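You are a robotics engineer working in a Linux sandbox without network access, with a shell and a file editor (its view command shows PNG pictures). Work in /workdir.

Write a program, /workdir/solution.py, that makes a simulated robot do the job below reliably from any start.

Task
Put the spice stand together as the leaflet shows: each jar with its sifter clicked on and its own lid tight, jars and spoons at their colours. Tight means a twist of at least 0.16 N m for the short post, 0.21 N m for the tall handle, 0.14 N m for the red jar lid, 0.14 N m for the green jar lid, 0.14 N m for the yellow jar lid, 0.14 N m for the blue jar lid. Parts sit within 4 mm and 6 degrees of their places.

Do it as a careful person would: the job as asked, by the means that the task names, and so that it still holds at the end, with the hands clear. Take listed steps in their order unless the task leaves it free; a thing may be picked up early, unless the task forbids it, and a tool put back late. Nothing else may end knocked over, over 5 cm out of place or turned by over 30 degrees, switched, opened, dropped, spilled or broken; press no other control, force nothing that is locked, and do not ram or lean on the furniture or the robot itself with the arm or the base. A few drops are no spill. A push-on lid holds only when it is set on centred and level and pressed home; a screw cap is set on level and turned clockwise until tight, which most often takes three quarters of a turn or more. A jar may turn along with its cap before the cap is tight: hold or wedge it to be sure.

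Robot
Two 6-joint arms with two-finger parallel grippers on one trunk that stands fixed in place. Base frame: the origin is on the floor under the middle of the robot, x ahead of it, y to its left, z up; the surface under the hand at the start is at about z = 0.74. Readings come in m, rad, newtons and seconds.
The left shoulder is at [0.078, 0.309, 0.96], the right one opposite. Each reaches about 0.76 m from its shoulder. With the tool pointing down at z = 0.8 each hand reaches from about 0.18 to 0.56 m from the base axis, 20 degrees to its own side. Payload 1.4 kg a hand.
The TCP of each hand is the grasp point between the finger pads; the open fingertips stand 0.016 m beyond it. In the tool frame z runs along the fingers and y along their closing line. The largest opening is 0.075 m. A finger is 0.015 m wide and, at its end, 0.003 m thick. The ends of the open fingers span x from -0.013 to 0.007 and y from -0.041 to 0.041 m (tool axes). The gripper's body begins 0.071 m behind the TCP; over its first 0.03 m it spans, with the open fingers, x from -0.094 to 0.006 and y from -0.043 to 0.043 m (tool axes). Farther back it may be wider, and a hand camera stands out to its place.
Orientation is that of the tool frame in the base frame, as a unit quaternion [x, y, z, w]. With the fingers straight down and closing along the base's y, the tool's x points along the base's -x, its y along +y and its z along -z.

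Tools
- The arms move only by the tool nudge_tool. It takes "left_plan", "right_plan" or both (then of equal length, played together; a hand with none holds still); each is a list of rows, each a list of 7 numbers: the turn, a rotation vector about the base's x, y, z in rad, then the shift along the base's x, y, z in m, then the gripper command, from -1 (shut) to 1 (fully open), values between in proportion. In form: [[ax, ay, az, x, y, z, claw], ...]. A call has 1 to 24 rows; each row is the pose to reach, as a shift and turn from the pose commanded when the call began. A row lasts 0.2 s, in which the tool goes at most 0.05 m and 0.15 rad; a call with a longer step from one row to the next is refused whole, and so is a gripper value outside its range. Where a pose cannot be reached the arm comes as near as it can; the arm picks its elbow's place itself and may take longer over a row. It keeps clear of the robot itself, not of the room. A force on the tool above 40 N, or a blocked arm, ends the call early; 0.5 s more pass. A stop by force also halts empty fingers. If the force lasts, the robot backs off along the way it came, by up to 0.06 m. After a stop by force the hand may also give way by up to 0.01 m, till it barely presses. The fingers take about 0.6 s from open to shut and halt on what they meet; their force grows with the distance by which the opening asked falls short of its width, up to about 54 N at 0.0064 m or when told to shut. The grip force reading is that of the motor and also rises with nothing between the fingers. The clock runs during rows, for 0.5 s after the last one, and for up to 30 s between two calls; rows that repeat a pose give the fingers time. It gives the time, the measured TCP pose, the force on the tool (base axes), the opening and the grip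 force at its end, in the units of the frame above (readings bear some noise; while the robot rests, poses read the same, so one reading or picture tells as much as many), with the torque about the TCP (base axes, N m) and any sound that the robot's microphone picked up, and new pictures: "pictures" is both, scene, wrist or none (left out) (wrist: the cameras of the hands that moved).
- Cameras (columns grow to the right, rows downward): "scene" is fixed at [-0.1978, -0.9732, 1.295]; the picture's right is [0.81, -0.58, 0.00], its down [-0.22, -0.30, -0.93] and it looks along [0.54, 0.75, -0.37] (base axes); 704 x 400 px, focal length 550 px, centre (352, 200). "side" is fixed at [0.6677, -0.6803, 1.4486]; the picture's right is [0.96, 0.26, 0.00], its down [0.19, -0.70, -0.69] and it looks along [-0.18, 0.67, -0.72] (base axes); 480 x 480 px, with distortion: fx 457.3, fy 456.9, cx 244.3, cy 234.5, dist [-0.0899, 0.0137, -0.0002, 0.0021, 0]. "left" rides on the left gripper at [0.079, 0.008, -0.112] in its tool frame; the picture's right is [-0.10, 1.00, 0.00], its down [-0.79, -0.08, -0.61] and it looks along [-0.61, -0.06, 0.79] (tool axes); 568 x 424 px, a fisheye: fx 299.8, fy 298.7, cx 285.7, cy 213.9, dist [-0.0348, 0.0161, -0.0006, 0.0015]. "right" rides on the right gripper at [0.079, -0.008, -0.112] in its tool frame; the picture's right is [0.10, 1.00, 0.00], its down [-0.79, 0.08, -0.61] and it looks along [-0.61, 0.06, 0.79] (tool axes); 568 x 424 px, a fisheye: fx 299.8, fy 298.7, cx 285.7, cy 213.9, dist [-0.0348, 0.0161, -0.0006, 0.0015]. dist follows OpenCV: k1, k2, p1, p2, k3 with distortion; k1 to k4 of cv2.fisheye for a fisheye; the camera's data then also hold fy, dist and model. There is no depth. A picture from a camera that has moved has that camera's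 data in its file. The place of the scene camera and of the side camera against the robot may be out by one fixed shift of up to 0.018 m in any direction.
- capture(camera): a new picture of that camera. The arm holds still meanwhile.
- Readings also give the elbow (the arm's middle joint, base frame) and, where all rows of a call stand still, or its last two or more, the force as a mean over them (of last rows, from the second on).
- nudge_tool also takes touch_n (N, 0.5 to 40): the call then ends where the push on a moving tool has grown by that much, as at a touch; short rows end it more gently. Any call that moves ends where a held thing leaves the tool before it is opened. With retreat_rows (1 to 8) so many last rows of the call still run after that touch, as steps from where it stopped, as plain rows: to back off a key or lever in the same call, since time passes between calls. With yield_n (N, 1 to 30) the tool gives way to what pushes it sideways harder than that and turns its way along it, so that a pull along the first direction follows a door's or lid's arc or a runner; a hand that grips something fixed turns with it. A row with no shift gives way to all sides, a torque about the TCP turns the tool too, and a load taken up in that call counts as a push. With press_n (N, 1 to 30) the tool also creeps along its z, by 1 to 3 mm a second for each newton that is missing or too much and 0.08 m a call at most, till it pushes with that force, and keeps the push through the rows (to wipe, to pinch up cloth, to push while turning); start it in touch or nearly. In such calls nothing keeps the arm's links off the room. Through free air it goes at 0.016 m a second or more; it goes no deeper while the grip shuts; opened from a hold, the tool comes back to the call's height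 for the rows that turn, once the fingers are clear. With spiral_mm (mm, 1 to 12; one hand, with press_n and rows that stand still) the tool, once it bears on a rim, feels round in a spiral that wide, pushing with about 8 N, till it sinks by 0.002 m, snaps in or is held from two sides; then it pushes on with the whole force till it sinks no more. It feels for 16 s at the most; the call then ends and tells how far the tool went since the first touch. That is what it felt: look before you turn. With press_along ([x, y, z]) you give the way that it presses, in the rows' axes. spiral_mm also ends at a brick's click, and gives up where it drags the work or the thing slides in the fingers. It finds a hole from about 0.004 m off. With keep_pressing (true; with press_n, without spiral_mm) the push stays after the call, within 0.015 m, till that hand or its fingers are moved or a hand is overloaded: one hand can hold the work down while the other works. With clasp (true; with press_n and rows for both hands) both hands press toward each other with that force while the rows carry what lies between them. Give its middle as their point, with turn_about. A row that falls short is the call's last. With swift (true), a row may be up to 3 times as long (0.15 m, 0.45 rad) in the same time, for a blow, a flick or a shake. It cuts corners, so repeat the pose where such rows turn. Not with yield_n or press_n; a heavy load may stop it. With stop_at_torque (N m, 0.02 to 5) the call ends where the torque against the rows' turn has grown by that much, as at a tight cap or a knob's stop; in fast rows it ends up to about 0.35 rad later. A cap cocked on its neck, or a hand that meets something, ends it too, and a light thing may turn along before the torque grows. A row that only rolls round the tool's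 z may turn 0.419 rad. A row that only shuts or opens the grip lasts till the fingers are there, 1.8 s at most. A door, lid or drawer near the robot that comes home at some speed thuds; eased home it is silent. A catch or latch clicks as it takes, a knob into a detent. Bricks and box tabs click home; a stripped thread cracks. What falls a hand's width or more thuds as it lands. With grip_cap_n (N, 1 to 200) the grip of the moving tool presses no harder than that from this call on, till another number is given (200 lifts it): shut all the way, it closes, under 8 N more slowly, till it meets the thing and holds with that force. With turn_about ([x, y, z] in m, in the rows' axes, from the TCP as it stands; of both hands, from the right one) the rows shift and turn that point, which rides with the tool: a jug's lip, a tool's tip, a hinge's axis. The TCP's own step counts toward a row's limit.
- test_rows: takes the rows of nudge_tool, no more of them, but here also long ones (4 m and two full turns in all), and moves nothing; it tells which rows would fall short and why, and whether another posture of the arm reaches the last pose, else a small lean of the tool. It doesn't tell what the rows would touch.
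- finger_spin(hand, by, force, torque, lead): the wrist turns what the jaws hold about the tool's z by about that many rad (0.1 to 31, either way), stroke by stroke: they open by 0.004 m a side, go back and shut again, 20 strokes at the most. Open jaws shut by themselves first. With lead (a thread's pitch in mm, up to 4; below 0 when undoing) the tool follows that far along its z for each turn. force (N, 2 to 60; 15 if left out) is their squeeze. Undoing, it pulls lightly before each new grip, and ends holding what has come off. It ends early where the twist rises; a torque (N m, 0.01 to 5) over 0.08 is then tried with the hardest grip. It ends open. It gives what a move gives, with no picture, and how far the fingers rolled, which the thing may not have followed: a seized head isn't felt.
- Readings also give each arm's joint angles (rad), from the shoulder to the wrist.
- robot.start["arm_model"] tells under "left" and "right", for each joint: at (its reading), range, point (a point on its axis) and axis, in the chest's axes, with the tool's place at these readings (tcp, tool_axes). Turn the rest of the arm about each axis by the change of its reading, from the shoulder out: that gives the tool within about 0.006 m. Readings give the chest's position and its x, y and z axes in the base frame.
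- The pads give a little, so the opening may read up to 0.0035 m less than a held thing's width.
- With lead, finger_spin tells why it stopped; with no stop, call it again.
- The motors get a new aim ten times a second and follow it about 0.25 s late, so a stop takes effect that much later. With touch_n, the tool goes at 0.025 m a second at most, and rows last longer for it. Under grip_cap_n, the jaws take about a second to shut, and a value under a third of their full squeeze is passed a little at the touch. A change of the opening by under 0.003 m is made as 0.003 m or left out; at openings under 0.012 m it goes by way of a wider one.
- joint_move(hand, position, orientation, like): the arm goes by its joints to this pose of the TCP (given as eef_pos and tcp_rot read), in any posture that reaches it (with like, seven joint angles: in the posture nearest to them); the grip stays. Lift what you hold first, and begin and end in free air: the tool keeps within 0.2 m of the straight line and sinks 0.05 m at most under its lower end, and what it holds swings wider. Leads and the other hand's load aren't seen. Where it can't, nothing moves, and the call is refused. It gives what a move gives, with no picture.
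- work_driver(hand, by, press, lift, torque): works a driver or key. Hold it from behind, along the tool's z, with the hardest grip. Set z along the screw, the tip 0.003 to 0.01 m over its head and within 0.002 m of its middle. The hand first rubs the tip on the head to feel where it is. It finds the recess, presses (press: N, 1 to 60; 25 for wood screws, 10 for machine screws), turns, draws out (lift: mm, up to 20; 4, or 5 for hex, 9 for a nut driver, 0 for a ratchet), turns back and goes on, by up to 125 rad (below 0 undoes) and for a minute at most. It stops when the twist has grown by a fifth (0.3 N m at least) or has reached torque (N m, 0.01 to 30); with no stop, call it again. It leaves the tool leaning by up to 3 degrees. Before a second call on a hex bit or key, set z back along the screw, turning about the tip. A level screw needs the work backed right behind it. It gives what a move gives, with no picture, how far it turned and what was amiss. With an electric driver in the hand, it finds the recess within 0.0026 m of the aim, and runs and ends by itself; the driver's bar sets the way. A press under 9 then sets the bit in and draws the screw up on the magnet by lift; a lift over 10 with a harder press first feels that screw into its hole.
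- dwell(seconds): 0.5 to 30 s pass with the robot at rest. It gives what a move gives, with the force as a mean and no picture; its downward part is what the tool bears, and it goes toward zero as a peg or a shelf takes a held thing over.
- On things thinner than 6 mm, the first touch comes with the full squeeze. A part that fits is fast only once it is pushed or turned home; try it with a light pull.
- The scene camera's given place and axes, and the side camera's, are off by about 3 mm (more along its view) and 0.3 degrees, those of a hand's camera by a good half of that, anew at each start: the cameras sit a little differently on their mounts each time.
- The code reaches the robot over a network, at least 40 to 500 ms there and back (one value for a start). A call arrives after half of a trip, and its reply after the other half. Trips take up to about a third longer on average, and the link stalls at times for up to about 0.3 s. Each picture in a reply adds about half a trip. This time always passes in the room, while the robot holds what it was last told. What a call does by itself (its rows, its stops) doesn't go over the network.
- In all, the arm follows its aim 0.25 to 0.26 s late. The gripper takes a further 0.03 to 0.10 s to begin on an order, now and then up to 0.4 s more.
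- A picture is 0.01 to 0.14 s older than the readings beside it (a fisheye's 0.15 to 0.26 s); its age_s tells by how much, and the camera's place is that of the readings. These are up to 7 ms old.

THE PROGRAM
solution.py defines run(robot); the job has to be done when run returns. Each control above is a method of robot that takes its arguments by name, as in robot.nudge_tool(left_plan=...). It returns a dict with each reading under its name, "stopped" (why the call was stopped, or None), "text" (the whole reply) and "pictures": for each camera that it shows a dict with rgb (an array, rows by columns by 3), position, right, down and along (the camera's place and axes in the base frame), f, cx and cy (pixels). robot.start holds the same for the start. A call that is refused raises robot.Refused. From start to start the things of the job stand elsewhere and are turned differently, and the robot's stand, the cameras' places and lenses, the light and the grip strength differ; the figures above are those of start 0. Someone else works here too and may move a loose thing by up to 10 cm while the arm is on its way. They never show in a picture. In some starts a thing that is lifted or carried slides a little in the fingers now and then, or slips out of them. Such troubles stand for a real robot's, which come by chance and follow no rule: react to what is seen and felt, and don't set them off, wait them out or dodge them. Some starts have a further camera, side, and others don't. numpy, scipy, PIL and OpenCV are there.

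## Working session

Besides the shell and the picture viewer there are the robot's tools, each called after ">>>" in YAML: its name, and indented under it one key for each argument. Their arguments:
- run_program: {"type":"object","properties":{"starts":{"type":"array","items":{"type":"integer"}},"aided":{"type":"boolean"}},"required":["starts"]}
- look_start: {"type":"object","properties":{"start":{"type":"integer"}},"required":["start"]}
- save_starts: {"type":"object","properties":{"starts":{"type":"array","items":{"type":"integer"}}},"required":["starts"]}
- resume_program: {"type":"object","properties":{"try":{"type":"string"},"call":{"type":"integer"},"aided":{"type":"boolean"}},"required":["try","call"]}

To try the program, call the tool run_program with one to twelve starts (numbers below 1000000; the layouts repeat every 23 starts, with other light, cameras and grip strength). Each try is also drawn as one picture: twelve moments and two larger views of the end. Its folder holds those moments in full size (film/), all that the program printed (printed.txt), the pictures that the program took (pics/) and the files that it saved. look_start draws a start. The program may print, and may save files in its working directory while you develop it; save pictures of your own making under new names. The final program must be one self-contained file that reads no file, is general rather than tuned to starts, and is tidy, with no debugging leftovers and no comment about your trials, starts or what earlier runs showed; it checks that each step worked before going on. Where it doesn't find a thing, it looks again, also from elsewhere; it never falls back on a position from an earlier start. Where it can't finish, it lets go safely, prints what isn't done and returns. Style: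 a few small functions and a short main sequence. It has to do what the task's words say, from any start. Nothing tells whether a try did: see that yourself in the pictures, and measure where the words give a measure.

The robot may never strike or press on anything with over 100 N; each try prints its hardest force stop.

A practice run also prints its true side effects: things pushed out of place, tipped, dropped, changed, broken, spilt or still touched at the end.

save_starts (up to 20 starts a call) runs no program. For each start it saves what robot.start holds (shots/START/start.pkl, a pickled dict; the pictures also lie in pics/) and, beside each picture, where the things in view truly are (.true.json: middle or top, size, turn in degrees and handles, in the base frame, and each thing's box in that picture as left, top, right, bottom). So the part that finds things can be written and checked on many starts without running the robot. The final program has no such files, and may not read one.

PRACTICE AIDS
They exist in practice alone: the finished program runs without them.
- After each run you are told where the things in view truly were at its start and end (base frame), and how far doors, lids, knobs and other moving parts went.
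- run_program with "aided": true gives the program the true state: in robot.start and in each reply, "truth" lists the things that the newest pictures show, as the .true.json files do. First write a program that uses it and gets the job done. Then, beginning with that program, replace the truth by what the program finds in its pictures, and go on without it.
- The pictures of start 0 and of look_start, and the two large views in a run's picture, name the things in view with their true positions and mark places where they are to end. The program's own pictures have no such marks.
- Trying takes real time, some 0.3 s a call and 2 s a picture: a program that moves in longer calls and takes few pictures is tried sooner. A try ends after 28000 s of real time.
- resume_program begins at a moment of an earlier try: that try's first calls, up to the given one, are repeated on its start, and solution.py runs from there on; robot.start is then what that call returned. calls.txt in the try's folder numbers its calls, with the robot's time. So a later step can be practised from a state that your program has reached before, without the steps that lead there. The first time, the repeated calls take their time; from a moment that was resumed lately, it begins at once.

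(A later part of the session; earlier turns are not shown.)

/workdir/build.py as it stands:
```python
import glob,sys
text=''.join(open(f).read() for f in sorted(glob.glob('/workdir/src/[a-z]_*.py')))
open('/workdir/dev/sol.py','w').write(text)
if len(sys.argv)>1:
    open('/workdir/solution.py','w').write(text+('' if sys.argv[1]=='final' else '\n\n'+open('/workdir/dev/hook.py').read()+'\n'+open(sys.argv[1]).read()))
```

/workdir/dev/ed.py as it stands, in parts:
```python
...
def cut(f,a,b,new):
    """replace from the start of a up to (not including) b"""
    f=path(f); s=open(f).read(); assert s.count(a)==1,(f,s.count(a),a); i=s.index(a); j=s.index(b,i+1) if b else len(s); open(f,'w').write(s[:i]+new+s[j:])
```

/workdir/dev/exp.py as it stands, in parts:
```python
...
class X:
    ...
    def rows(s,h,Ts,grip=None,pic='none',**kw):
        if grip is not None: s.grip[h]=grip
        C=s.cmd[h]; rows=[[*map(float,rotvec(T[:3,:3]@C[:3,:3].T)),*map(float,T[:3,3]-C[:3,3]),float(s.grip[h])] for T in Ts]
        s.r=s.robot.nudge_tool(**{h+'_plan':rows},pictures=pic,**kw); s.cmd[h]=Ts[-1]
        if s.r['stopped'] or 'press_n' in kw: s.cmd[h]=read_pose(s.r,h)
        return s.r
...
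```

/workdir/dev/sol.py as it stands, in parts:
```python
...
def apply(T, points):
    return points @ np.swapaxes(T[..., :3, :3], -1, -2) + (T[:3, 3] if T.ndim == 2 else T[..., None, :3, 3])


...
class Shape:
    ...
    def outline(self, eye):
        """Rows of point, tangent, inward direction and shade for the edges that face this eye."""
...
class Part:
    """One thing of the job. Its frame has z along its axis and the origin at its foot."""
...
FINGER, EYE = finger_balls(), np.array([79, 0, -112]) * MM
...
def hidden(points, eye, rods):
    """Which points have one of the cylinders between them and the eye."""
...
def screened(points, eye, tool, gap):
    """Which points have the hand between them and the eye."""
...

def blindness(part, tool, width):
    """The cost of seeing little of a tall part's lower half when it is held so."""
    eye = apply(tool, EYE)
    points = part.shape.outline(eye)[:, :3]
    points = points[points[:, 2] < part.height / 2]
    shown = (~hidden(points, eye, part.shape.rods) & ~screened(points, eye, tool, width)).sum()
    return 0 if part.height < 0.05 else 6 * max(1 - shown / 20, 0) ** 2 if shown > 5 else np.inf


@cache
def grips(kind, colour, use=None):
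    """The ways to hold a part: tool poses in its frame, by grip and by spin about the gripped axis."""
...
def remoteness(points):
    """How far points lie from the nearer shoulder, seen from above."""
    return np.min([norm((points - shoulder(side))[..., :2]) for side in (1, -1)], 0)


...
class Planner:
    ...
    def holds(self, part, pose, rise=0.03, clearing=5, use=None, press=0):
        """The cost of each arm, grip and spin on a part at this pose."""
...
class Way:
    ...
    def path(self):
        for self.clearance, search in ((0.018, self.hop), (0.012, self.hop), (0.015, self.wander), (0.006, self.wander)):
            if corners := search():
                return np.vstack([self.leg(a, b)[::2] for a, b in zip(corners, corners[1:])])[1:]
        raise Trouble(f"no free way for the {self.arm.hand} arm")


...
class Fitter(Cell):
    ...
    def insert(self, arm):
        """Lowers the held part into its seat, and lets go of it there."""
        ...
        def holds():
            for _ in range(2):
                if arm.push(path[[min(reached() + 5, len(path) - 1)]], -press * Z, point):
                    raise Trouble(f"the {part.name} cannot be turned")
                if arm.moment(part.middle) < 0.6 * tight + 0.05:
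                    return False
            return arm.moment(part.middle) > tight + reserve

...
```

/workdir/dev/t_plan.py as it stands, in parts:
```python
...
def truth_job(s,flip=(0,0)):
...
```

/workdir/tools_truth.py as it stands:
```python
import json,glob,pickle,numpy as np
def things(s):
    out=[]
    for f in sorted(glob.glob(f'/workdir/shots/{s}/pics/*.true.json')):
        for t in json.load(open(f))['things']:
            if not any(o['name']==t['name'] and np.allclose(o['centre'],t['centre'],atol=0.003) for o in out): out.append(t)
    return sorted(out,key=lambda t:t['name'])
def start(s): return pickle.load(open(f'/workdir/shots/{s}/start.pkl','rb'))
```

```bash
cd /workdir && cat dev/hook.py dev/t_dry.py dev/dry_all.sh dev/wrapper.py dev/ed.py dev/pk.py; cat /tmp/dry.txt | tail -30
```

```text
"""development only: logging, overlays, checkpoints"""
import os,pickle,time,sys
import sol
from sol import *
cv2.setNumThreads(1)
np.set_printoptions(precision=1,suppress=True,linewidth=200)
class Counted:
    def __init__(s,robot,n=0): s._r=robot; s.Refused=robot.Refused; s.start=robot.start; s.n=n; s.last=robot.start; s.truth=robot.start.get('truth'); s.t=robot.start['time_s']
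    def __getattr__(s,name):
        if name.startswith('_'): raise AttributeError(name)
        def call(**kw):
            t0=time.time(); r=getattr(s._r,name)(**kw); CLOCK['pic' if r.get('pictures') else 'move']+=time.time()-t0; s.n+=1; s.last=r; s.t=r.get('time_s',s.t)
            if r.get('truth') and r.get('pictures'): s.truth=r['truth']
            extra=[l for l in r['text'].split('\n') if l and not l.startswith(('left_','right_','chest','time_s','left j','right j')) and 'picture' not in l and 'stops so far' not in l and 'camera' not in l]
            if extra or r['stopped']: log('  robot:',r['stopped'] or '',*[l[:200] for l in extra if l not in str(r['stopped'])])
            return r
        return call
ROBOT=None; CLOCK={'pic':0,'move':0}; T0=time.time()
import resource
def clock(): return 'real %.0f cpu %.0f pics %.0f moves %.0f MB %.0f'%(time.time()-T0,time.process_time(),CLOCK['pic'],CLOCK['move'],resource.getrusage(0).ru_maxrss/1024)
def log(*a): print(f'[{ROBOT.n} {ROBOT.t:.0f}s]',*a,flush=True)
def overlay(sc,v,sup,zoom=1.5):
    im=cv2.resize(v.rgb[...,::-1],None,fx=zoom,fy=zoom,interpolation=cv2.INTER_CUBIC)
    for p in sup:
        o=Outline(v,p,p.pose,sc.rods(but=p))
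        if not len(o): continue
        off,f=o.edges()
        for u,g in zip(o.pixels,f&(abs(off)<1.3)): cv2.circle(im,tuple(((u+.5)*zoom*8-4).astype(int).tolist()),7,(255,255,0) if g else (255,0,255),-1,shift=3)
        cv2.putText(im,'%.2f'%sup[p],tuple((o.pixels.mean(0)*zoom).astype(int).tolist()),0,.4,(0,0,0),1)
    return im
_absorb=Scene.absorb
def absorb(self,view,first=None):
    before=first.pose if first is not None and first.found else None
    sup=_absorb(self,view,first); os.makedirs('v',exist_ok=True)
    if first is not None or VERBOSE:
        im=overlay(self,view,sup); cv2.putText(im,f'{ROBOT.n} {first.name if first else ""}',(5,20),0,.7,(0,0,255),2)
        cv2.imwrite(f'v/{ROBOT.n:04d}.jpg',im,[1,85])
        if first is not None: log('  look',first.name,'%.2f'%sup.get(first,-1),'moved',(first.pose-before)[:3,3]*1e3,'%.1fdeg'%np.degrees(np.arccos(min(1,first.pose[:3,2]@before[:3,2]))),'low:',*[f'{p.name} {s:.2f}' for p,s in sup.items() if s<.5 and p is not first])
    return sup
VERBOSE=False
Scene.absorb=absorb
def checkpoint(cell,tag):
    rb=cell.robot; cell.robot=None
    keep=[(a.robot,a.reply) for a in cell.arms]
    for a in cell.arms: a.robot=a.reply=None
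    pickle.dump((cell,ROBOT.n),open(f'ck_{tag}.pkl','wb'))
    for a,(r,p) in zip(cell.arms,keep): a.robot,a.reply=r,p
    cell.robot=rb
def begin(robot,ck=None):
    global ROBOT
    if ck:
        cell,n=pickle.load(open(f'/workdir/runs/{ck}.pkl','rb')); ROBOT=Counted(robot,n)
        for a in cell.arms: a.robot=ROBOT; a.read(robot.start)
        cell.__class__=Job; cell.robot=ROBOT; cell.suspects=set(); cell.fresh=set()
        for p in cell.scene.all: p.shape=Shape(p.kind,p.colour)
        return cell
    ROBOT=Counted(robot); return Job(ROBOT)
def truth(name):
    return [t for t in (ROBOT.truth or []) if name in t['name']]
def describe(m):
    g=grips(m.part.kind,m.part.colour); T=m.part.pose@m.tool; ac=lambda c:np.degrees(np.arccos(min(1,c)))
    return '%s %s %s t%.0f p%.0f i%.0f -> %s %s'%(m.arm.hand[0],m.part.name,'PULL' if m.grip is None else 'h%.0f'%(g.points[m.grip][2]*1e3),ac(-m.tool[2,2])*np.sign(m.tool[2,0]),ac(-T[2,2]),np.degrees(np.arcsin(abs(T[2,1]))),'up' if m.goal[2,2]>.7 else 'lying',m.goal[:2,3].round(2).tolist())
def exerted(arm,at,moved=0):
    """force and torque about the point at, from the joints' deflection"""
    w=np.linalg.solve(screws(arm.side,arm.q).T,STIFFNESS*(arm.aim-arm.q-arm.bias-DRAG*moved))
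    return w[3:],w[:3]-np.cross(at,w[3:])
def rel(arm,seat):
    D=inv(seat)@arm.load.pose; return 'at %s tilt %.1f'%(D[:3,3]*1e3,np.degrees(np.arccos(min(1,D[2,2]))))
_settle=Arm.settle
def settle(self,pose,point=np.zeros(3),*a,**kw):
    n=ROBOT.n; _settle(self,pose,point,*a,**kw); log('  settle',ROBOT.n-n,(apply(self.pose,point)-apply(pose,point))*1e3,'bias',self.bias*1e3,'spare %.2f'%ik(self.side,pose)[1])
Arm.settle=settle
def rims(sc,v,p):
    """median miss (mm, outward) of each rim and flank of a part"""
    o=Outline(v,p,p.pose,sc.rods(but=p),400); off,f=o.edges(5.); J=np.einsum('mi,mij->mj',o.normal,o.slope)[:,3:]; mm=off/norm(J)*1e3
    flank=abs(o.rows[:,5])>.5; key=np.c_[norm(o.rows[:,:2])*1e3,np.where(flank,-1,o.rows[:,2]*1e3),np.where(flank,np.sign(o.normal[:,0]),np.where(abs(J[:,2])>.4*norm(J),np.sign(J[:,2]),0))].round()
    return ' | '.join('r%d z%d %+d: %.1f (%d/%d)'%(*k,np.median(mm[m&f]) if (m&f).any() else 9,(m&f).sum(),m.sum()) for k in np.unique(key,axis=0) for m in [(key==k).all(1)] if m.sum()>2)
def orbit(c,arm,p,views):
    for yaw,pitch,roll,d in views:
        h=np.arctan2(*(p.middle-shoulder(arm.side))[1::-1])+yaw; T=tool_pose(p.middle,h,pitch,roll)@shift(-d*Z)
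        if ik(arm.side,T)[1]<.05: log('no',yaw,pitch,roll); continue
        c.travel(arm,T); v=arm.picture(); c.scene.absorb(v,p); print('   ',rims(c.scene,v,p))
_push=Arm.push
def push(self,poses,force,*a,**kw):
    why=_push(self,poses,force,*a,**kw); T=poses[-1]; pt=self.load.local[:3,3] if self.load else np.zeros(3)
    if self.load: log('  push at',(inv(self.load.place)@self.load.pose)[:3,3]*1e3,'F',self.reply[self.hand+'_force'])
    else: log('  push',np.atleast_2d(force)[-1].round(0),'off',(apply(self.pose,pt)-apply(T,pt))*1e3,'rot',np.degrees(rotvec(self.pose@inv(T))),'F',self.reply[self.hand+'_force'],'Mz %.2f'%self.reply[self.hand+'_moment'][2],'axis %.2f'%self.moment(apply(self.pose,a[0] if a else pt)))
    return why
Arm.push=push
def brief(*names):
    return ' '.join('%s %s z%s yaw %s tilt %s;'%(t['name'],t['centre'][:2],t['foot_top_z'],t['yaw'],t['tilt']) for n in names for t in truth(n))
_find=Scene.find
def find(self,part,views,area):
    e,pose=_find(self,part,views,area); m=apply(pose,part.height/2*Z)
    if part.kind in('post','handle') or part.parent or e<.35: log('  find',part.name,'%.2f'%e,m[:2].round(3).tolist(),'axis %.0f'%np.degrees(np.arctan2(pose[1,2],pose[0,2])) if pose[2,2]<.7 else 'up',len(views))
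    return e,pose
Scene.find=find

_next=Job.next_move
def next_move(self,part):
    m,last=_next(self,part); last and log('MOVE',describe(m)); return m,last
Job.next_move=next_move
_stroke=Planner.stroke
def stroke(self,part,*a):
    s=_stroke(self,part,*a)
    if part.seated: log('STROKE',part.name,s.arm.hand,'span %.0f tilt %.0f cost %.1f'%(np.degrees(s.span),np.degrees(np.arccos(min(1,-s.tool[2,2]))),s.cost))
    return s
Planner.stroke=stroke
_mount=Job.mount
def mount(self,part):
    log('MOUNT',part.name,clock())
    if CHECK: checkpoint(self,'%04d'%ROBOT.n)
    try: _mount(self,part)
    except (Trouble,self.robot.Refused) as e: raise
    log('DONE',part.name)
Job.mount=mount
CHECK=True
sol.print=lambda *a: log('TROUBLE',*a)
_jaws=Arm.jaws
def jaws(self,opening,force=None):
    _jaws(self,opening,force)
    if opening==0: log('  grip %.1f F %.0f'%(self.gap*1e3,self.reply[self.hand+'_grasp_force']))
Arm.jaws=jaws
_search=Cell.search
def search(self):
    log('SEARCH'); _search(self); log('  lost:',[p.name for p in self.scene.all if not p.found])
Cell.search=search
_sits=Fitter.sits
def sits(self,arm,part,height):
    ok=_sits(self,arm,part,height)
    m=inv(part.seat)@part.local; log('CONFIRM',part.name,m[:3,3]*1e3,'tilt %.1f'%np.degrees(np.arccos(min(1,m[2,2]))),'' if ok else 'BAD'); return ok
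Fitter.sits=sits
_carry=Cell.carry_out
def carry_out(self,m): log('CARRY',describe(m)); _carry(self,m)
Cell.carry_out=carry_out
_wander=Way.wander
def wander(self):
    t=time.time(); c=_wander(self); log('  wander',c and len(c),'%.1fs'%(time.time()-t)); return c
Way.wander=wander
def whole(robot,ck=None,steps=7,extra=None,limit=4*3600):
    """the job, from a checkpoint on; ends at the first part that is given up"""
    job=begin(robot,ck)
    if not ck: job.attempt(job.survey); log('SURVEY',[p.name for p in job.scene.all if not p.found],clock()); checkpoint(job,'%04ds'%ROBOT.n)
    if extra: job.attempt(extra,job)
    if steps and not job.scene.post.seated: job.attempt(job.berth)
    for k,step in enumerate(job.scene.steps[:steps]):
        job.attempt(job.make_room,sum(job.scene.steps[k+1:],[]))
        waiting=[part for part in step if job.ready(part) and not part.done]
        while waiting:
            waiting.sort(key=job.ease); part=waiting.pop(0)
            job.attempt(job.mount,part)
            if not part.done: log('GAVE UP',part.name); return
            if time.time()-T0>limit: log('GAVE UP for time'); return
    job.attempt(job.park); log('END',clock())
START=int(os.getcwd().split('start')[-1]) if 'start' in os.getcwd() else -1

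import builtins,io
_out=[]
def quiet(fn):
    """keeps the log in log.txt, so that the tool's reply stays short"""
    def run(robot):
        f=open('log.txt','w'); old=sys.stdout; sys.stdout=f
        try: fn(robot)
        finally: sys.stdout=old; f.close(); print(*[l[:110] for l in open('log.txt') if 'TROUBLE' in l or 'GAVE' in l or 'END' in l][-12:],sep='')
    return run
"""the whole job on a kinematic stand-in, without pictures. Arguments: layouts (truth scenes) or checkpoints"""
import sys,time,pickle; sys.path[:0]=['/workdir/dev','/workdir']
import sol
from t_plan import *
OUT=[]; rnd=np.random.default_rng(0)
sol.DRAG=np.zeros(6); sol.BACKLASH=np.full(6,1e-9); sol.print=lambda *a: OUT.append('!!'+str(a[0]).replace('the ',''))
def send(self,aims,openings=None,pictures='none',**o):
    aims=np.clip(aims,*LIMITS.T); self.q=self.aim=aims[-1]
    if openings: self.opening=openings[-1]
    if own_gap(self.side,*arm_balls(self.side,aims,self.opening)).min()<-.003: OUT.append('BODY')
Arm.send=send; Arm.reset=lambda s:None
_push=Arm.push
def push(self,poses,forces,*a,**k):
    _push(self,poses,forces,*a,**k); self.q=self.aim=np.clip(ik(self.side,poses[-1])[0]-self.offset(self.q),*LIMITS.T); self.snapped|=bool(np.min(forces)<-26); self.n=getattr(self,'n',0)+1
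Arm.push=push; Arm.force=np.zeros(3); Arm.moment=lambda s,a:.5*(s.n>4)
def jaws(self,o,f=None): self.opening=o; self.gap=o or getattr(self,'w',0)
Arm.jaws=jaws
_reach=Cell.reach_for
def reach(self,arm,part,tool,width): arm.w=width; arm.n=0; _reach(self,arm,part,tool,width)
Cell.reach_for=reach
def look(self,arm,part): self.fresh.add(part); return 1.
Cell.look=look
def search(self): self.stale=False; self.tour()
Cell.search=search; Arm.picture=lambda s:None
_pick=Cell.pick
def pick(self,m):
    _pick(self,m); a=m.arm; a.load.local=twist(rnd.normal(size=6)*[.005,.025,.005,.0007,0,.0007])@a.load.local
Cell.pick=pick
Fitter.probe=lambda s,arm,over,sp: arm.glide(over(FITS[arm.load.kind].rest*Z)) or True
Fitter.sits=lambda s,*a:True
def desc(m,last=False): return '%s:%s PULL p%.0f'%(m.arm.hand[0],m.part.name,np.degrees(np.arccos(-(m.part.pose@m.tool)[2,2]))) if m.grip is None else describe(m,last)+('%s'%m.goal[:2,3].round(2) if m.part.kind=='base' else '')
_carry=Cell.carry_out
def carry(self,m): OUT.append(desc(m)); _carry(self,m)
Cell.carry_out=carry
_next=Job.next_move
def nxt(self,part):
    m,last=_next(self,part)
    if last and V and (m.part.pose@m.tool)[2,2]>-.75: OUT.append(desc(m,True))
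    return m,last
Job.next_move=nxt
_stroke=Planner.stroke
def stroke(self,part,*a):
    s=_stroke(self,part,*a)
    if part.seated and not a: OUT.append('(%s%.0f/%.0f)'%(s.arm.hand[0],s.span/DEG,np.arccos(min(1,-s.tool[2,2]))/DEG))
    return s
Planner.stroke=stroke
V=False
def dry(s):
    global rnd; OUT.clear(); t0=time.time()
    if s.isdigit():
        rnd=np.random.default_rng(int(s)); job=truth_job(int(s)%23,(int(s)//23%2,int(s)//23%2))
        for a in job.arms: a.error[:6]=rnd.normal(size=6)*ARM_SPREAD[:6]
    else:
        job=pickle.load(open(f'/workdir/runs/{s}.pkl','rb'))[0]; job.fresh=set()
    job.robot=type('R',(),{'Refused':ZeroDivisionError}); job.stale=False
    for a in job.arms: a.bias*=0
    if not job.scene.post.seated: job.attempt(job.berth)
    for k,step in enumerate(job.scene.steps):
        OUT.append("|"); job.attempt(job.make_room,sum(job.scene.steps[k+1:],[])); OUT.append("|")
        w=[p for p in step if job.ready(p) and not p.done]
        while w: w.sort(key=job.ease); job.attempt(job.mount,w.pop(0))
    job.attempt(job.park)
    out=[o for k,o in enumerate(OUT) if k==0 or o!=OUT[k-1]]
    print(s,*out,'MISSING' if (m:=[p.name for st in job.scene.steps for p in st if not p.done]) else '',*m,'%.0fs'%(time.time()-t0),flush=True)
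if __name__=='__main__':
    for s in sys.argv[1:]: dry(s)
#!/bin/bash
# dry runs of the given layouts on two processes
cd /workdir; export OMP_NUM_THREADS=1 OPENBLAS_NUM_THREADS=1
echo ${@:-$(seq 0 22)} | tr ' ' '\n' | xargs -P2 -n1 python3 dev/t_way.py 2>&1 | sort -n > /tmp/dry.txt
import sys; sys.path.insert(0,'/workdir/dev')
from hook import *
run=quiet(whole)
import glob
def path(f): return f if '/' in f else glob.glob('/workdir/src/'+f+'*')[0]
def sub(f,a,b):
    f=path(f); s=open(f).read(); assert s.count(a)==1,(f,s.count(a),a); open(f,'w').write(s.replace(a,b))
def cut(f,a,b,new):
    """replace from the start of a up to (not including) b"""
    f=path(f); s=open(f).read(); assert s.count(a)==1,(f,s.count(a),a); i=s.index(a); j=s.index(b,i+1) if b else len(s); open(f,'w').write(s[:i]+new+s[j:])
"""compact log: pk.py run a b ; pecks are merged into one line"""
import sys,re
run,a,b=sys.argv[1],int(sys.argv[2]),int(sys.argv[3]); pk=[]; full=len(sys.argv)>4
def flush():
    if pk: print('  pecks',' '.join(pk)); pk.clear()
for l in open(f'/workdir/runs/{run}/log.txt'):
    m=re.match(r'\[(\d+) (\d+)s\]\s*(.*)',l)
    if not m or not a<=int(m[1])<=b: continue
    t=re.sub(r'\s+',' ',m[3]).replace('[ ','[').replace(' ]',']')
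    if t.startswith('push at'):
        v=[float(x) for x in re.search(r'\[(.*?)\]',t)[1].split()]; pk.append('%.1f,%.1f,%.1f'%tuple(v) if full else '%.1f'%v[2]); continue
    if t.startswith('settle'): continue
    flush(); print(m[1],t.replace(' low:','').replace('moved ','')[:150] if t.endswith('low:') else t.replace('moved ','')[:150])
flush()
0 r:base h23 t15 p15>up[ 0.44 -0.07] | r:post h12 t-90 p45 i45>ly (r210/0) | r:blue jar h64 t-45 p45>up (r120/15) | ~4/0.2s ~4/0.3s | (r75/10) ~5/0.5s (l60/30) (r60/30) (r75/10) |  47s
1 r:red jar h64 t-0 p0>up r:handle h84 t53 p37 i15>up r:base h23 t-15 p15>up[ 0.45 -0.1 ] | r:post h21 t-105 p33 i30>ly (r195/0) | (r120/15) | ~4/0.8s ~3/0.3s | l:sifter PULL p45 | (r90/10) (r75/10) (r60/30) (r60/0) | l:yellow spoon h58 t90 p2>ly l:blue spoon h58 t90 p0>ly  43s
2 r:red jar h64 t-0 p0>up r:base h23 t15 p15>up[ 0.45 -0.1 ] | r:post h12 t105 p47 i45>ly (r195/0) | (r120/15) | ~4/1.8s ~4/1.4s | l:sifter h5 t-30 p30>up | (r75/0) (r75/10) (r90/10) r:green lid PULL p45 (r60/30) | l:blue spoon h58 t90 p0>ly  92s
3 r:base h23 t-0 p0>up[ 0.41 -0.05] | r:post h21 t-135 p45>ly (r195/0) | (r135/15) | (r90/10) ~3/0.2s (r45/10) (r75/40) | l:yellow spoon h58 t90 p2>ly l:blue spoon h58 t90 p0>ly  91s
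4 l:sifter h5 t-0 p0>up l:sifter h5 t10 p10>up l:base h23 t-0 p0>up[0.41 0.04] | r:green spoon h58 t62 p29 i15>ly r:yellow spoon h58 t62 p26>ly l:blue spoon h58 t-90 p0>ly | l:blue jar h64 t-55 p55>up (l195/0) | (l135/15) | ~4/0.2s ~3/0.4s | (l75/10) ~4/0.2s (l60/0) r:green lid PULL p62 (l60/30) | l:red spoon h58 t-76 p9>ly r:yellow spoon h58 t62 p26>ly ~3/0.0s  77s
5 r:red jar h64 t-0 p0>up r:base h23 t-0 p0>up[ 0.41 -0.05] | l:red spoon h58 t-90 p16 i15>ly | (r195/0) | (r120/15) | ~5/2.2s | (r60/30) ~3/0.4s (r60/0) (r90/10) | l:red spoon h58 t-90 p5>ly  65s
6 l:sifter h5 t-0 p0>up r:base h23 t-15 p15>up[ 0.41 -0.05] | (r195/0) | r:yellow jar h64 t-24 p24>up r:blue jar h64 t-55 p55>up (r135/15) | ~4/0.1s | (r75/0) (r90/10) (r75/10) (r60/30) | l:yellow spoon h58 t76 p12>ly l:blue spoon h58 t90 p0>ly  53s
7 l:yellow spoon h58 t90 p15 i15>ly l:base h23 t-15 p15>up[0.45 0.1 ] | r:post h30 t-120 p33 i15>ly (l195/0) | (l120/15) | ~5/3.0s | r:red lid h12 t-0 p0>up (l90/10) (l75/0) r:yellow lid PULL p45 (l60/30) l:blue lid PULL p55 (l75/10) | r:yellow spoon h58 t90 p2>ly ~4/0.1s ~5/1.6s !!no hand can bring blue spoon to its place MISSING blue spoon 67s
8 | (r210/0) | (r120/15) | ~None/6.0s ~4/0.3s | (r60/20) (l75/40) (r60/30) (r60/0) |  47s
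9 r:sifter h5 t-0 p0>up r:base h23 t-0 p0>up[ 0.44 -0.07] | (r195/0) | (r135/15) | ~4/0.2s | (r60/30) (r60/0) (r90/10) (r75/10) | l:yellow spoon h58 t-90 p2>ly  38s
10 r:red jar h64 t-0 p0>up r:base h23 t-15 p15>up[ 0.44 -0.07] | r:yellow jar h64 t-24 p24>up r:post h21 t-135 p45>ly (r210/0) | (r120/15) | (r90/10) (r75/10) (r60/30) (r60/0) | l:yellow spoon h58 t90 p2>ly l:blue spoon h58 t90 p0>ly  58s
11 l:sifter h5 t-0 p0>up l:handle h46 t65 p22>ly l:base h23 t-15 p15>up[0.44 0.07] | (l210/0) | (l120/15) | ~3/0.1s ~4/0.8s ~3/0.1s | ~3/0.1s (l75/0) (l75/10) (l60/30) l:green lid PULL p55 l:green lid h12 t-48 p48>up (l90/10) | l:yellow spoon h58 t-90 p2>ly l:green spoon h58 t-90 p3>ly  50s
12 l:sifter h5 t-0 p0>up l:sifter h5 t10 p10>up l:base h23 t15 p15>up[0.41 0.04] | r:green spoon h58 t62 p25>ly l:yellow spoon h58 t-90 p2>ly | (l210/0) | (l120/15) | ~3/0.3s | (l75/10) (l60/30) (l45/0) | r:blue spoon h58 t90 p15 i15>ly ~3/0.3s ~3/0.1s  44s
13 r:handle h46 t77 p10>ly r:base h23 t-30 p30>up[ 0.42 -0.06] | (r195/0) | (r135/15) | ~4/0.2s | (r90/10) (r60/30) ~3/0.0s (r60/0) |  35s
14 r:green jar h64 t-0 p0>up r:handle h46 t-105 p18>ly l:base h23 t-30 p30>up[ 0.42 -0.06] | r:post PULL p45 r:post h30 t-135 p47 i15>ly (r195/0) | (r120/15) | ~5/0.4s ~4/0.6s | (r90/10) (r60/30) (r60/0) | l:blue spoon h58 t90 p0>ly  52s
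15 l:sifter h5 t-0 p0>up r:post h21 t90 p0>ly ~3/0.2s l:base h23 t-30 p30>up[0.41 0.04] | r:post h30 t65 p29 i15>ly ~4/0.9s ~4/0.2s (l195/0) ~3/0.0s | (l135/15) | r:sifter PULL p35 | (l60/0) ~4/0.2s (l45/10) (l75/10) | l:green spoon h58 t90 p3>ly l:yellow spoon h58 t-76 p12>ly  60s
16 | l:sifter h5 t-0 p0>up | r:post h21 t-105 p15>ly (l210/0) | (l120/15) | ~6/1.3s | (l90/10) (r90/10) (l45/10) (l90/10) | ~3/0.0s ~5/0.6s ~5/0.4s ~4/0.3s  52s
17 | (r195/0) | (r135/15) | (r60/30) (r75/0) (r90/10) (r105/0) |  32s
18 | r:post h30 t77 p32 i30>ly (r180/15) | (r120/30) | ~5/0.5s ~5/1.7s | (r60/20) (r105/40) (r60/0) (l75/40) | ~2/0.0s  38s
19 r:sifter h5 t10 p10>up r:base h23 t-0 p0>up[ 0.41 -0.05] | (r195/0) ~2/0.0s | (r135/15) | ~4/0.3s ~3/0.4s ~3/0.0s | (r75/0) (r60/30) (r90/10) r:green lid PULL p62 r:green lid h12 t-48 p48>up ~2/0.0s (r90/10) | l:green spoon h58 t-76 p11>ly  43s
20 r:base h23 t-0 p0>up[ 0.4  -0.04] | r:yellow jar h64 t-45 p45>up (r195/0) | (r135/15) ~3/0.3s | (r60/0) (r90/10) (r45/10) (r90/10) | l:green spoon h58 t90 p3>ly l:yellow spoon h58 t90 p2>ly  41s
21 r:red jar h64 t-0 p0>up r:post h30 t65 p25>ly r:base h23 t-15 p15>up[ 0.44 -0.07] | r:post h30 t65 p29 i15>ly (r195/0) | r:green jar h64 t-0 p0>up (r120/15) | ~5/3.1s ~4/0.2s ~3/0.1s | (r75/10) ~4/0.4s (l60/30) (r60/30) |  52s
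22 | (r195/0) | (r225/0) | (r75/0) (r90/10) (r105/0) (r60/30) | r:red spoon h58 t76 p9>ly ~2/0.0s  34s
```

```bash
cd /workdir && cat src/c_vision.py; cat dev/t_way.py dev/t_plan.py; cat /tmp/b.py
```

```text
# ---------------------------------------------------------------- pictures

def soft(x):
    return np.clip(np.maximum(0.5 + x, 0.15 + 0.1 * x), 0, 1)


def shade_maps(rgb):
    """How well each pixel fits each of the SHADES, from 0 to 255."""
    r, g, b = cv2.split(np.log(cv2.GaussianBlur(rgb.astype(np.float32), (0, 0), 0.8) + 8))
    warm, deep, lit = r - g, g - b, soft((np.maximum(np.maximum(r, g), b) - 3.7) / 0.4)
    maps = [soft((0.11 - warm) / 0.1) * soft((deep - 0.3) / 0.15),
            soft((deep - 2.5 * warm - 0.25) / 0.3) * soft((warm - 0.06) / 0.1),
            soft((-0.15 - deep) / 0.25),
            soft((warm - 0.62) / 0.2),
            soft((0.17 - np.abs(warm)) / 0.1) * soft((0.28 - np.abs(deep)) / 0.15),
            soft((0.2 - np.abs(warm - 0.34)) / 0.08) * soft((deep - 0.33) / 0.15) * soft((0.6 - deep + 2.5 * warm) / 0.3),
            np.ones_like(lit)]
    steel = np.maximum(soft((0.5 - deep) / 0.2), 1 - lit)
    return (np.dstack([shade * lit for shade in maps] + [steel]) * 255).astype(np.uint8)


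def lab(rgb):
    return cv2.cvtColor(rgb.astype(np.float32) / 255, cv2.COLOR_RGB2Lab) * np.float32([0.7, 1, 1])


def edge_maps(rgb):
    """Edge direction as a vector of the doubled angle, less the grain around it: one coarse map and one fine."""
    picture = cv2.GaussianBlur(lab(rgb), (0, 0), 0.8)
    gx, gy = (cv2.Sobel(picture, cv2.CV_32F, dx, 1 - dx, scale=1 / 8) for dx in (1, 0))
    edges = np.dstack([(gx * gx - gy * gy).sum(2), 2 * (gx * gy).sum(2)])
    edges *= 127 / (norm(edges)[..., None] + 3.0)
    edges = np.clip(edges - cv2.blur(edges, (41, 41)), -127, 127)
    return [cv2.GaussianBlur(edges, (0, 0), blur).astype(np.int8) for blur in (2.5, 0.7)]


def hidden(points, eye, rods):
    """Which points have one of the cylinders between them and the eye."""
    reach = norm(eye - points)[:, None]
    sight = (eye - points) / reach
    offset = points[:, None] - rods[:, :3]
    along, climb = (offset * rods[:, 3:6]).sum(-1), sight @ rods[:, 3:6].T + 1e-9
    enter, leave = np.sort([(0.4 * MM - along) / climb, (rods[:, 6] - 0.4 * MM - along) / climb], axis=0)
    enter, leave = np.maximum(enter, 0), np.minimum(leave, reach)
    slope = (offset * sight[:, None]).sum(-1) - along * climb
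    t = np.clip(-slope / (1 - climb ** 2 + 1e-9), enter, leave)
    miss = (offset ** 2).sum(-1) - along ** 2 + 2 * t * slope + t * t * (1 - climb ** 2)
    return ((leave > enter) & (miss < np.maximum(rods[:, 8] - 0.5 * MM, 0) ** 2)).any(1)


def screened(points, eye, tool, gap):
    """Which points have the hand between them and the eye."""
    balls = hand_balls(0, gap)[:-7]
    centres, sight = apply(tool, balls[:, :3]) - eye, points - eye
    along = np.minimum(unit(sight) @ centres.T, norm(sight)[:, None])
    miss = (centres ** 2).sum(1) - 2 * along * (unit(sight) @ centres.T) + along ** 2
    return (miss < (balls[:, 3] * 1.15 + 1.5 * MM) ** 2).any(1)


class View:
    """A picture of a hand's camera, with the arm as it stood."""

    def __init__(self, arm, picture):
        self.arm, self.q, self.gap = arm, arm.q - arm.lean * BACKLASH, arm.gap
        axes = Rotation.from_matrix(np.transpose([picture[k] for k in ("right", "down", "along")])).as_matrix()
        self.mount = inv(fk(arm.side, arm.q)) @ frame(axes, picture["position"])
        self.focal = np.array([picture["f"], picture["fy"]])
        self.centre = np.array([picture["cx"], picture["cy"]]) - 0.5
        self.lens = [*picture["dist"][::-1], 1]
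        self.rgb = picture["rgb"]
        self.size = np.array(self.rgb.shape[1::-1])
        self.shades, self.edges = shade_maps(self.rgb), edge_maps(self.rgb)
        self.place()

    def place(self):
        """Puts the camera where the arm's present calibration has it."""
        self.tool = fk(self.arm.side, self.q + self.arm.offset(self.q))
        self.pose = self.tool @ self.mount @ twist(self.arm.error[18:])

    def pixels(self, points):
        seen = (points - self.pose[:3, 3]) @ self.pose[:3, :3]
        r = norm(seen[..., :2]) + 1e-12
        angle = np.minimum(np.arctan2(r, seen[..., 2]), 1.5)
        return seen[..., :2] * (angle * np.polyval(self.lens, angle ** 2) / r)[..., None] * self.focal + self.centre

    def rays(self, pixels):
        flat, angles = (pixels - self.centre) / self.focal, np.linspace(0, 1.5, 300)
        angle = np.interp(norm(flat), angles * np.polyval(self.lens, angles ** 2), angles)
        return np.c_[unit(flat) * np.sin(angle)[:, None], np.cos(angle)]

    def shows(self, points, rods=()):
        """Which points lie in the picture with neither the hand nor one of the cylinders in front."""
        pixels, eye = self.pixels(points), self.pose[:3, 3]
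        ok = ((pixels > 6) & (pixels < self.size - 7)).all(-1) & (norm((pixels - self.centre) / self.focal) < 0.97)
        ok[ok] = ~screened(points[ok], eye, self.tool, self.gap)
        if len(rods) and ok.any():
            ok[ok] = ~hidden(points[ok], eye, rods)
        return ok


class Outline:
    """The edge points of a part, at a supposed pose, as one view would show them."""

    def __init__(self, view, part, pose, others, most=110):
        rows = part.shape.outline(apply(inv(pose), view.pose[:3, 3]))
        shown = view.shows(apply(pose, rows[:, :3]), np.vstack([part.rods(pose), others]))
        self.view, self.share = view, shown.mean()
        rows = rows[shown]
        rows = rows[np.linspace(0, len(rows) - 1, min(most, len(rows))).astype(int)]
        self.rows, points = rows, apply(pose, rows[:, :3])
        self.pixels, self.shade = view.pixels(points), rows[:, 9].astype(int)
        moves = np.stack([view.pixels(points + 1e-5 * axis) - self.pixels for axis in pose[:3, :3].T], -1) * 1e5
        tangent, inward = (np.einsum("mij,mj->mi", moves, rows[:, k:k + 3]) for k in (3, 6))
        normal = unit(tangent[:, ::-1] * [1, -1])
        self.normal = normal * -np.sign((normal * inward).sum(1))[:, None]
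        self.slope = np.concatenate([np.cross(rows[:, None, :3], moves), moves], -1)

    def __len__(self):
        return len(self.pixels)

    def match(self, steps, level):
        """For each small motion of the part and each point, the evidence of an edge with the right shade inside."""
        def index(pixels):
            at = np.clip(pixels + 0.5, 0, self.view.size - 1).astype(int)
            return at[..., 1], at[..., 0]
        pixels = self.pixels + (steps @ self.slope.reshape(-1, 6).T).reshape(len(steps), -1, 2)
        nx, ny = self.normal.T
        edge = self.view.edges[level][index(pixels)]
        inside = self.view.shades[(*index(pixels - (3, 2.2)[level] * self.normal), self.shade)]
        along = edge[..., 0] * (nx * nx - ny * ny) + edge[..., 1] * (2 * nx * ny)
        return (along + 15) * inside / (142 * 255)

    def edges(self, reach=3.0):
        """How far out each edge truly lies (pixels), and which of them were found."""
        steps = np.arange(-reach - 1, reach + 1.1, 0.5)
        grid = (self.pixels[:, None] + self.normal[:, None] * steps[:, None]).astype(np.float32)
        cut = lab(np.clip(cv2.remap(self.view.rgb.astype(np.float32), grid, None, cv2.INTER_CUBIC), 0, 255))
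        cut = cv2.GaussianBlur(cut, (7, 1), 1.2)
        rise = norm(cut[:, 2:] - cut[:, :-2])
        before, peak, after = rise[:, :-2], rise[:, 1:-1], rise[:, 2:]
        at = np.clip(grid[:, 2:-2] - 2.2 * self.normal[:, None] + 0.5, 0, self.view.size - 1).astype(int)
        shade = self.view.shades[at[..., 1], at[..., 0], self.shade[:, None]]
        good = (peak >= before) & (peak >= after) & (peak > 1.0) & (shade > 10)
        best = (good * np.sqrt(peak * (shade + 30.0)) * np.exp(-(steps[2:-2] / reach) ** 2)).argmax(1)
        a, b, c, found = (x[np.arange(len(best)), best] for x in (before, peak, after, good))
        return steps[2:-2][best] + 0.25 * (a - c) / np.minimum(a - 2 * b + c, -1e-6), found


def best_step(outlines, spread, tries=500):
    """The small motion, among those that the covariance allows, that best lays the outlines on the edges."""
    values, vectors = np.linalg.eigh(spread)
    root = vectors * np.sqrt(np.maximum(values, 0))
    total = sum(map(len, outlines))
    swing = np.sqrt(sum(((o.slope @ root) ** 2).sum((0, 1)) for o in outlines) / total) + 1e-6
    random, best = np.random.default_rng(0), np.zeros((1, 6))
    for level, pixels, count, keep in ((0, 99, tries, 8), (0, 3, 150, 6), (1, 1.5, 150, 4), (1, 0.6, 100, 1)):
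        if level or swing.max() > 2.5:
            noise = random.normal(size=(count, 6)) * np.minimum(pixels / swing, 1.3 if pixels == 99 else 0.7)
            best = np.vstack([best, best[np.arange(count) % len(best)] + noise])
            score = sum(o.match(best @ root.T, level).sum(1) for o in outlines)
            best = best[np.argsort(0.006 * total * (best ** 2).sum(1) - score)[:keep]]
    return root @ best[0]
"""dry run that saves the state at each planning failure to /tmp/fail_LAYOUT_K.pkl"""
import sys; sys.path[:0]=['/workdir/dev','/workdir']
from t_dry import *
import t_dry,traceback
K=[0]; S=['']
def dump(kind,*obj):
    job=JOB[0]; rb=job.robot; job.robot=None; keep=[(a.robot,a.reply) for a in job.arms]
    for a in job.arms: a.robot=a.reply=None
    pickle.dump((job,*obj),open(f'/tmp/fail/{S[0]}_{K[0]}_{kind}.pkl','wb')); K[0]+=1
    job.robot=rb
    for a,(r,p) in zip(job.arms,keep): a.robot,a.reply=r,p
JOB=[None]; _att=Job.attempt
def att(self,*a): JOB[0]=self; return _att(self,*a)
Job.attempt=att
_way=Way.path
def way(self):
    try: return _way(self)
    except Trouble:
        if K[0]<4: dump('way',self.arm,self.ends[1],[f.name for f in traceback.extract_stack()][-7:-1])
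        raise
Way.path=way
_wander=Way.wander
def wander(self):
    t=time.time(); c=_wander(self); OUT.append('~%s/%.1fs'%(c and len(c),time.time()-t)); return c
Way.wander=wander
_nm=Job.next_move
def nm(self,part):
    try: return _nm(self,part)
    except Trouble:
        if self.planner.whim==0: dump('move',part)
        raise
Job.next_move=nm
_b=Planner.berth
def b(self):
    m=_b(self)
    if m is None and self.whim==0: dump('berth')
    return m
Planner.berth=b
_send=Arm.send
def send(self,aims,*a,**k):
    n=len(OUT); _send(self,aims,*a,**k)
    if len(OUT)>n: OUT[-1]='BODY(%s,%.0f)'%('>'.join(f.name for f in traceback.extract_stack()[-6:-1]),1e3*own_gap(self.side,*arm_balls(self.side,np.array(aims),self.opening)).min())
Arm.send=send
import os; os.makedirs('/tmp/fail',exist_ok=True)
for s in sys.argv[1:]: S[0]=s; K[0]=0; dry(s)
import sys,time; sys.path[:0]=['/workdir/dev','/workdir']
from sol import *
from tools_truth import things,start
from t_find import short
cv2.setNumThreads(1)
class R:
    def __init__(s,st): s.start=st
Z0=sigma(0,0,0,0)
def truth_job(s,flip=(0,0)):
    job=Job(R(start(s))); sc=job.scene
    th=things(s); base=[t for t in th if 'base' in t['name']][0]
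    for t in th:
        n=short(t['name']); p=[p for p in sc.all if p.name==n and not p.parent][0]; yaw=np.radians(t['yaw']); c=np.array(t['centre'])
        if p.kind=='spoon':
            yaw+=np.pi/2
            if polar(1,yaw)@(c-base['centre'])<0: yaw+=np.pi
        if p.kind=='handle': yaw+=np.pi/2+np.pi*flip[1]
        if p.kind=='post': yaw+=np.pi*flip[0]
        sc.put(p,sc.table.spot(c,yaw)@shift(12*MM*Z*(p.kind=='plate'))@p.rest(p.long),sc.table,Z0)
    d=polar(1,np.radians(base['yaw']+90)); side=np.array([d[1],-d[0],0])
    todo=[(sc.lids[1],(-.12,.25),side),(sc.lids[2],(-.02,.26),side)]+[(p,o,d) for p,o in zip([p for p in sc.sifters if not p.parent],((0,-.13),(.07,-.12),(-.1,-.1)))]
    for p,off,way in todo:
        for k in range(20):
            c=base['centre']+d*off[0]+side*off[1]+way*.005*k
            if min(o.distance(np.array([[c[0],c[1],.745]]))[0] for o in sc.known)>p.radius+.012: break
        sc.put(p,sc.table.spot(c),sc.table,Z0)
    job.planner.hull=patch(sc.known); job.planner.taboo.append((sc.plate.middle,.12)); return job
def describe(m,last):
    g=grips(m.part.kind,m.part.colour); T=m.part.pose@m.tool
    return '%s:%s h%.0f t%.0f p%.0f%s%s'%(m.arm.hand[0],m.part.name,g.points[m.grip][2]*1e3,np.degrees(np.arccos(min(1,-m.tool[2,2])))*np.sign(m.tool[2,0]),np.degrees(np.arccos(min(1,-T[2,2]))),' i%.0f'%np.degrees(np.arcsin(abs(T[2,1]))) if abs(T[2,1])>.15 else '','' if last else '>up' if m.goal[2,2]>.7 else '>ly')
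def simulate(job,part):
    out=[]; sc=job.scene
    for k in range(8):
        try: m,last=job.next_move(part)
        except Trouble: out.append('STUCK:'+part.name); break
        if not last or part.kind in('post','handle','spoon') or (m.part.pose@m.tool)[2,2]>-.8: out.append(describe(m,last))
        if last: break
        sc.put(m.part,m.goal,sc.table,Z0)
    else: out.append('LOOP')
    sc.put(part,part.place@shift(FITS[part.kind].rest*Z*(part.kind!='spoon')),part.holder,Z0); part.seated=True
    if part.kind in THREADS or part.kind=='sifter':
        s=job.planner.stroke(part) if part.kind!='sifter' else job.planner.stroke(part,'press',[0])
        out.append('NOSTROKE' if s.cost==np.inf else '(%s%.0f/%.0f)'%(s.arm.hand[0],np.degrees(s.span),np.degrees(np.arccos(min(1,-s.tool[2,2])))))
    sc.put(part,part.place,part.holder,Z0); part.done=True
    return out
if __name__=='__main__':
    for s in map(int,sys.argv[1:]):
        job=truth_job(s); t0=time.time(); out=[]
        for step in job.scene.steps:
            w=list(step)
            while w: w.sort(key=job.ease); out+=simulate(job,w.pop(0))
            out.append('|')
        print(s,job.scene.base.middle[:2].round(2),*out,'%.0fs'%(time.time()-t0),flush=True)
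import sys,glob,pickle; sys.path[:0]=['/workdir/dev','/workdir']
from sol import *
np.set_printoptions(precision=2,suppress=True,linewidth=200)
_c=Planner.clearing
def c(self,b,avoid,depth):
    m=_c(self,b,avoid,depth); print('   clearing',depth,b.name,b.middle[:2],b.pose[:2,2],'spots',len(self.spots(b,avoid,3)),'hold %.1f'%self.holds(b,b.pose).min(),'->',m and (m.part.name,m.goal[:2,3])); return m
Planner.clearing=c
for f in sorted(glob.glob('/tmp/fail/*berth.pkl')):
    job,=pickle.load(open(f,'rb')); P=job.planner; print(f,job.scene.base.middle,remoteness(job.scene.base.middle),[(p.name,p.middle[:2].round(2).tolist()) for p in job.scene.known if p.kind in('sifter','lid')]); P.berth()
```

```bash
cd /workdir && cat > /tmp/bl.py <<'E'
import sys; sys.path[:0]=['/workdir/dev','/workdir']
from sol import *
for kind,col in (('post',None),('handle',None),('spoon','red'),('spoon','blue'),('jar','red')):
    g=grips(kind,col); part=Part(kind,col); rows={}
    for T,w,c,p in zip(g.tools,g.widths,g.costs,g.points):
        k=c.argmin(); tool=T[k]; eye=apply(tool,EYE)
        pts=part.shape.outline(eye)[:,:3]; low=pts[:,2]<part.height/2
        ok=~hidden(pts,eye,part.shape.rods)&~screened(pts,eye,tool,w)
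        tilt=round(np.degrees(np.arccos(min(1,-tool[2,2])))*np.sign(tool[2,0]))
        rows.setdefault(round(p[2]*1e3),{}).setdefault(tilt,[]).append('%d/%d'%((ok&low).sum(),ok.sum()))
    for h,r in rows.items(): print(kind,col,h,*['t%d:%s'%(t,v[0]) for t,v in r.items()])
E
python3 /tmp/bl.py
```

```text
post None 6 t145:38/64 t133:40/68 t120:15/43 t105:15/36 t90:15/46 t77:15/46 t65:13/44 t53:11/44 t44:8/43 t36:0/36 t28:0/36 t15:12/45 t0:8/31 t-15:8/31 t-28:8/31 t-36:8/24 t-44:8/23 t-53:8/29 t-65:0/21 t-77:33/52 t-90:33/52 t-105:33/50 t-120:33/45 t-133:37/45 t-145:37/37
post None 13 t145:34/60 t133:4/32 t120:11/41 t105:11/32 t90:11/42 t77:11/42 t65:11/42 t53:7/40 t44:6/41 t36:0/36 t28:0/36 t15:10/42 t0:8/31 t-15:12/35 t-28:12/35 t-36:12/28 t-44:12/27 t-53:12/35 t-65:4/25 t-77:39/58 t-90:37/54 t-105:37/54 t-120:37/47 t-133:39/49 t-145:41/41
post None 21 t145:30/56 t133:0/28 t120:7/37 t105:7/31 t90:7/38 t77:7/38 t65:9/40 t53:5/36 t44:10/41 t36:0/36 t28:0/36 t15:12/42 t0:12/35 t-15:16/39 t-28:16/39 t-36:16/39 t-44:16/31 t-53:16/39 t-65:16/35 t-77:43/64 t-90:41/58 t-105:41/58 t-120:41/47 t-133:41/49 t-145:43/43
post None 30 t145:30/52 t133:7/31 t120:7/33 t105:7/27 t90:7/34 t77:11/38 t65:13/38 t53:11/38 t44:12/43 t36:0/32 t28:0/32 t15:16/42 t0:18/41 t-15:20/43 t-28:20/43 t-36:20/43 t-44:20/36 t-53:20/35 t-65:20/39 t-77:42/61 t-90:47/66 t-105:47/60 t-120:45/51 t-133:45/49 t-145:43/43
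post None 53 t77:1/6 t65:1/6 t53:1/10 t44:0/13 t36:0/14 t28:0/16 t15:18/32 t0:20/33 t-15:22/39 t-28:22/39 t-36:22/43 t-44:22/45 t-53:22/42 t-65:22/43 t-77:22/41 t-90:49/66 t-105:49/66 t-120:49/60
handle None 7 t145:48/82 t133:48/81 t120:25/60 t105:25/56 t90:25/58 t77:25/59 t65:25/63 t53:23/54 t44:1/28 t36:0/21 t28:0/21 t-65:16/28 t-77:49/61 t-90:49/67 t-105:49/67 t-120:49/69 t-133:35/51 t-145:35/43
handle None 36 t65:7/45 t53:3/30 t44:0/25 t36:0/21 t28:0/21 t-77:16/18 t-90:49/49 t-105:49/53 t-120:51/55
handle None 46 t90:3/37 t77:3/37 t65:3/33 t53:3/26 t44:0/23 t-90:53/53 t-105:55/59 t-120:57/61 t-133:45/45 t-145:39/43
handle None 56 t105:3/21 t90:3/33 t77:3/33 t-133:49/51 t-145:39/41
handle None 84 t145:14/39 t133:16/37 t120:20/45 t105:26/52 t90:35/59 t77:33/61 t65:33/54 t53:15/28 t44:0/18 t36:0/17 t28:0/19 t15:12/27 t0:34/51 t-15:34/61 t-28:34/61 t-36:34/57 t-44:34/57 t-53:34/56 t-65:34/56 t-77:34/56 t-90:34/58 t-105:61/83 t-120:61/81 t-133:61/77 t-145:39/41
spoon red 58 t90:3/36 t76:3/39 t69:3/37 t62:3/35 t55:3/31 t48:3/33 t-76:31/33 t-90:33/34
spoon blue 58 t90:3/26 t76:3/27 t69:3/25 t62:3/24 t55:3/21 t48:3/19 t-48:29/37 t-55:29/37 t-62:29/37 t-69:29/32 t-76:29/32 t-90:31/33
jar red 45 t78:17/71 t66:19/73 t55:23/86 t45:16/67 t35:0/49 t24:0/44 t12:23/81 t0:27/84 t-12:23/71 t-24:25/75 t-35:25/75 t-45:25/65 t-55:25/69 t-66:25/73 t-78:25/71
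jar red 64 t78:27/75 t66:27/83 t55:23/84 t45:16/67 t35:0/49 t24:0/44 t12:21/79 t0:25/86 t-12:27/82 t-24:29/85 t-35:29/85 t-45:29/73 t-55:29/81 t-66:29/83 t-78:29/85
jar red 86 t45:16/55 t35:0/39 t24:0/34 t12:21/71 t0:25/82 t-12:27/84 t-24:29/87 t-35:29/89 t-45:29/87 t-55:29/75 t-66:29/83 t-78:29/85
```

```bash
cd /workdir && python3 - <<'E'
import sys; sys.path.insert(0,'dev')
from ed import *
cut('f_','def blindness','@cache','''def blindness(part, tool, width):
    """The cost of seeing little of a tall part, above all of its lower half, when it is held so."""
    eye = apply(tool, EYE)
    points = part.shape.outline(eye)[:, :3]
    points = points[~hidden(points, eye, part.shape.rods) & ~screened(points, eye, tool, width)]
    lower = (points[:, 2] < part.height / 2).sum()
    return 0 if part.height < 0.05 else 3 * max(1 - lower / 20, 0) ** 2 if len(points) > 17 else np.inf


''')
E
python3 build.py; cat > /tmp/far.py <<'E'
import sys; sys.path[:0]=['/workdir/dev','/workdir']
from t_plan import *
np.set_printoptions(precision=3,suppress=True,linewidth=200)
for s in range(23):
    job=truth_job(s,(1,0)); sc=job.scene; P=job.planner
    out=[]
    for p in [sc.post,sc.handle,*sc.spoons]:
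        h=P.holds(p,p.pose)
        if np.isfinite(h).sum()<25: out.append('%s r%.3f n%d c%.1f'%(p.name,remoteness(p.middle),np.isfinite(h).sum(),h.min()))
    job=truth_job(s,(1,1)); p=job.scene.handle; h=job.planner.holds(p,p.pose)
    if np.isfinite(h).sum()<25: out.append('%s FLIP r%.3f n%d c%.1f'%(p.name,remoteness(p.middle),np.isfinite(h).sum(),h.min()))
    print(s,*out,sep=' | ')
E
python3 /tmp/far.py
```

```text
0 | yellow spoon r0.457 n19 c0.4 | blue spoon r0.498 n10 c0.7
1 | yellow spoon r0.457 n18 c0.5 | blue spoon r0.494 n7 c0.7
2 | yellow spoon r0.452 n0 cinf | blue spoon r0.510 n0 cinf
3 | yellow spoon r0.440 n23 c0.4 | blue spoon r0.494 n7 c0.6 | handle FLIP r0.673 n20 c1.0
4 | post r0.727 n11 c9.0 | green spoon r0.253 n20 c0.9 | blue spoon r0.261 n15 c0.5 | red spoon r0.279 n8 c1.2
5 | green spoon r0.260 n23 c0.4 | blue spoon r0.288 n14 c0.3
6 | handle r0.689 n23 c6.7 | yellow spoon r0.440 n20 c0.2 | blue spoon r0.517 n4 c1.0 | handle FLIP r0.689 n14 c2.2
7 | blue spoon r0.426 n11 c0.7
8 | yellow spoon r0.398 n21 c0.2 | blue spoon r0.448 n8 c0.3 | handle FLIP r0.672 n22 c1.1
9 | yellow spoon r0.402 n23 c0.5 | blue spoon r0.453 n7 c0.8
10 | yellow spoon r0.437 n20 c0.2 | blue spoon r0.497 n8 c0.4
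11 | yellow spoon r0.252 n0 cinf | blue spoon r0.272 n0 cinf | red spoon r0.256 n8 c0.3
12 | blue spoon r0.260 n15 c0.4 | red spoon r0.339 n16 c0.3
13 | yellow spoon r0.441 n20 c0.2 | blue spoon r0.477 n11 c0.3
14 | post r0.716 n4 c3.4 | yellow spoon r0.431 n22 c0.2 | blue spoon r0.520 n4 c1.0
15 | yellow spoon r0.431 n20 c0.3 | blue spoon r0.491 n11 c0.4 | handle FLIP r0.717 n21 c4.1
16 | blue spoon r0.363 n0 cinf
17 | yellow spoon r0.404 n23 c0.4 | blue spoon r0.441 n10 c0.5
18 | yellow spoon r0.402 n23 c0.2 | blue spoon r0.446 n9 c0.7
19 | blue spoon r0.272 n15 c0.3 | red spoon r0.319 n24 c0.3
20 | post r0.746 n0 cinf | yellow spoon r0.442 n20 c0.6 | blue spoon r0.497 n7 c1.0
21 | yellow spoon r0.452 n0 cinf | blue spoon r0.497 n0 cinf
22 | blue spoon r0.360 n13 c0.3
```

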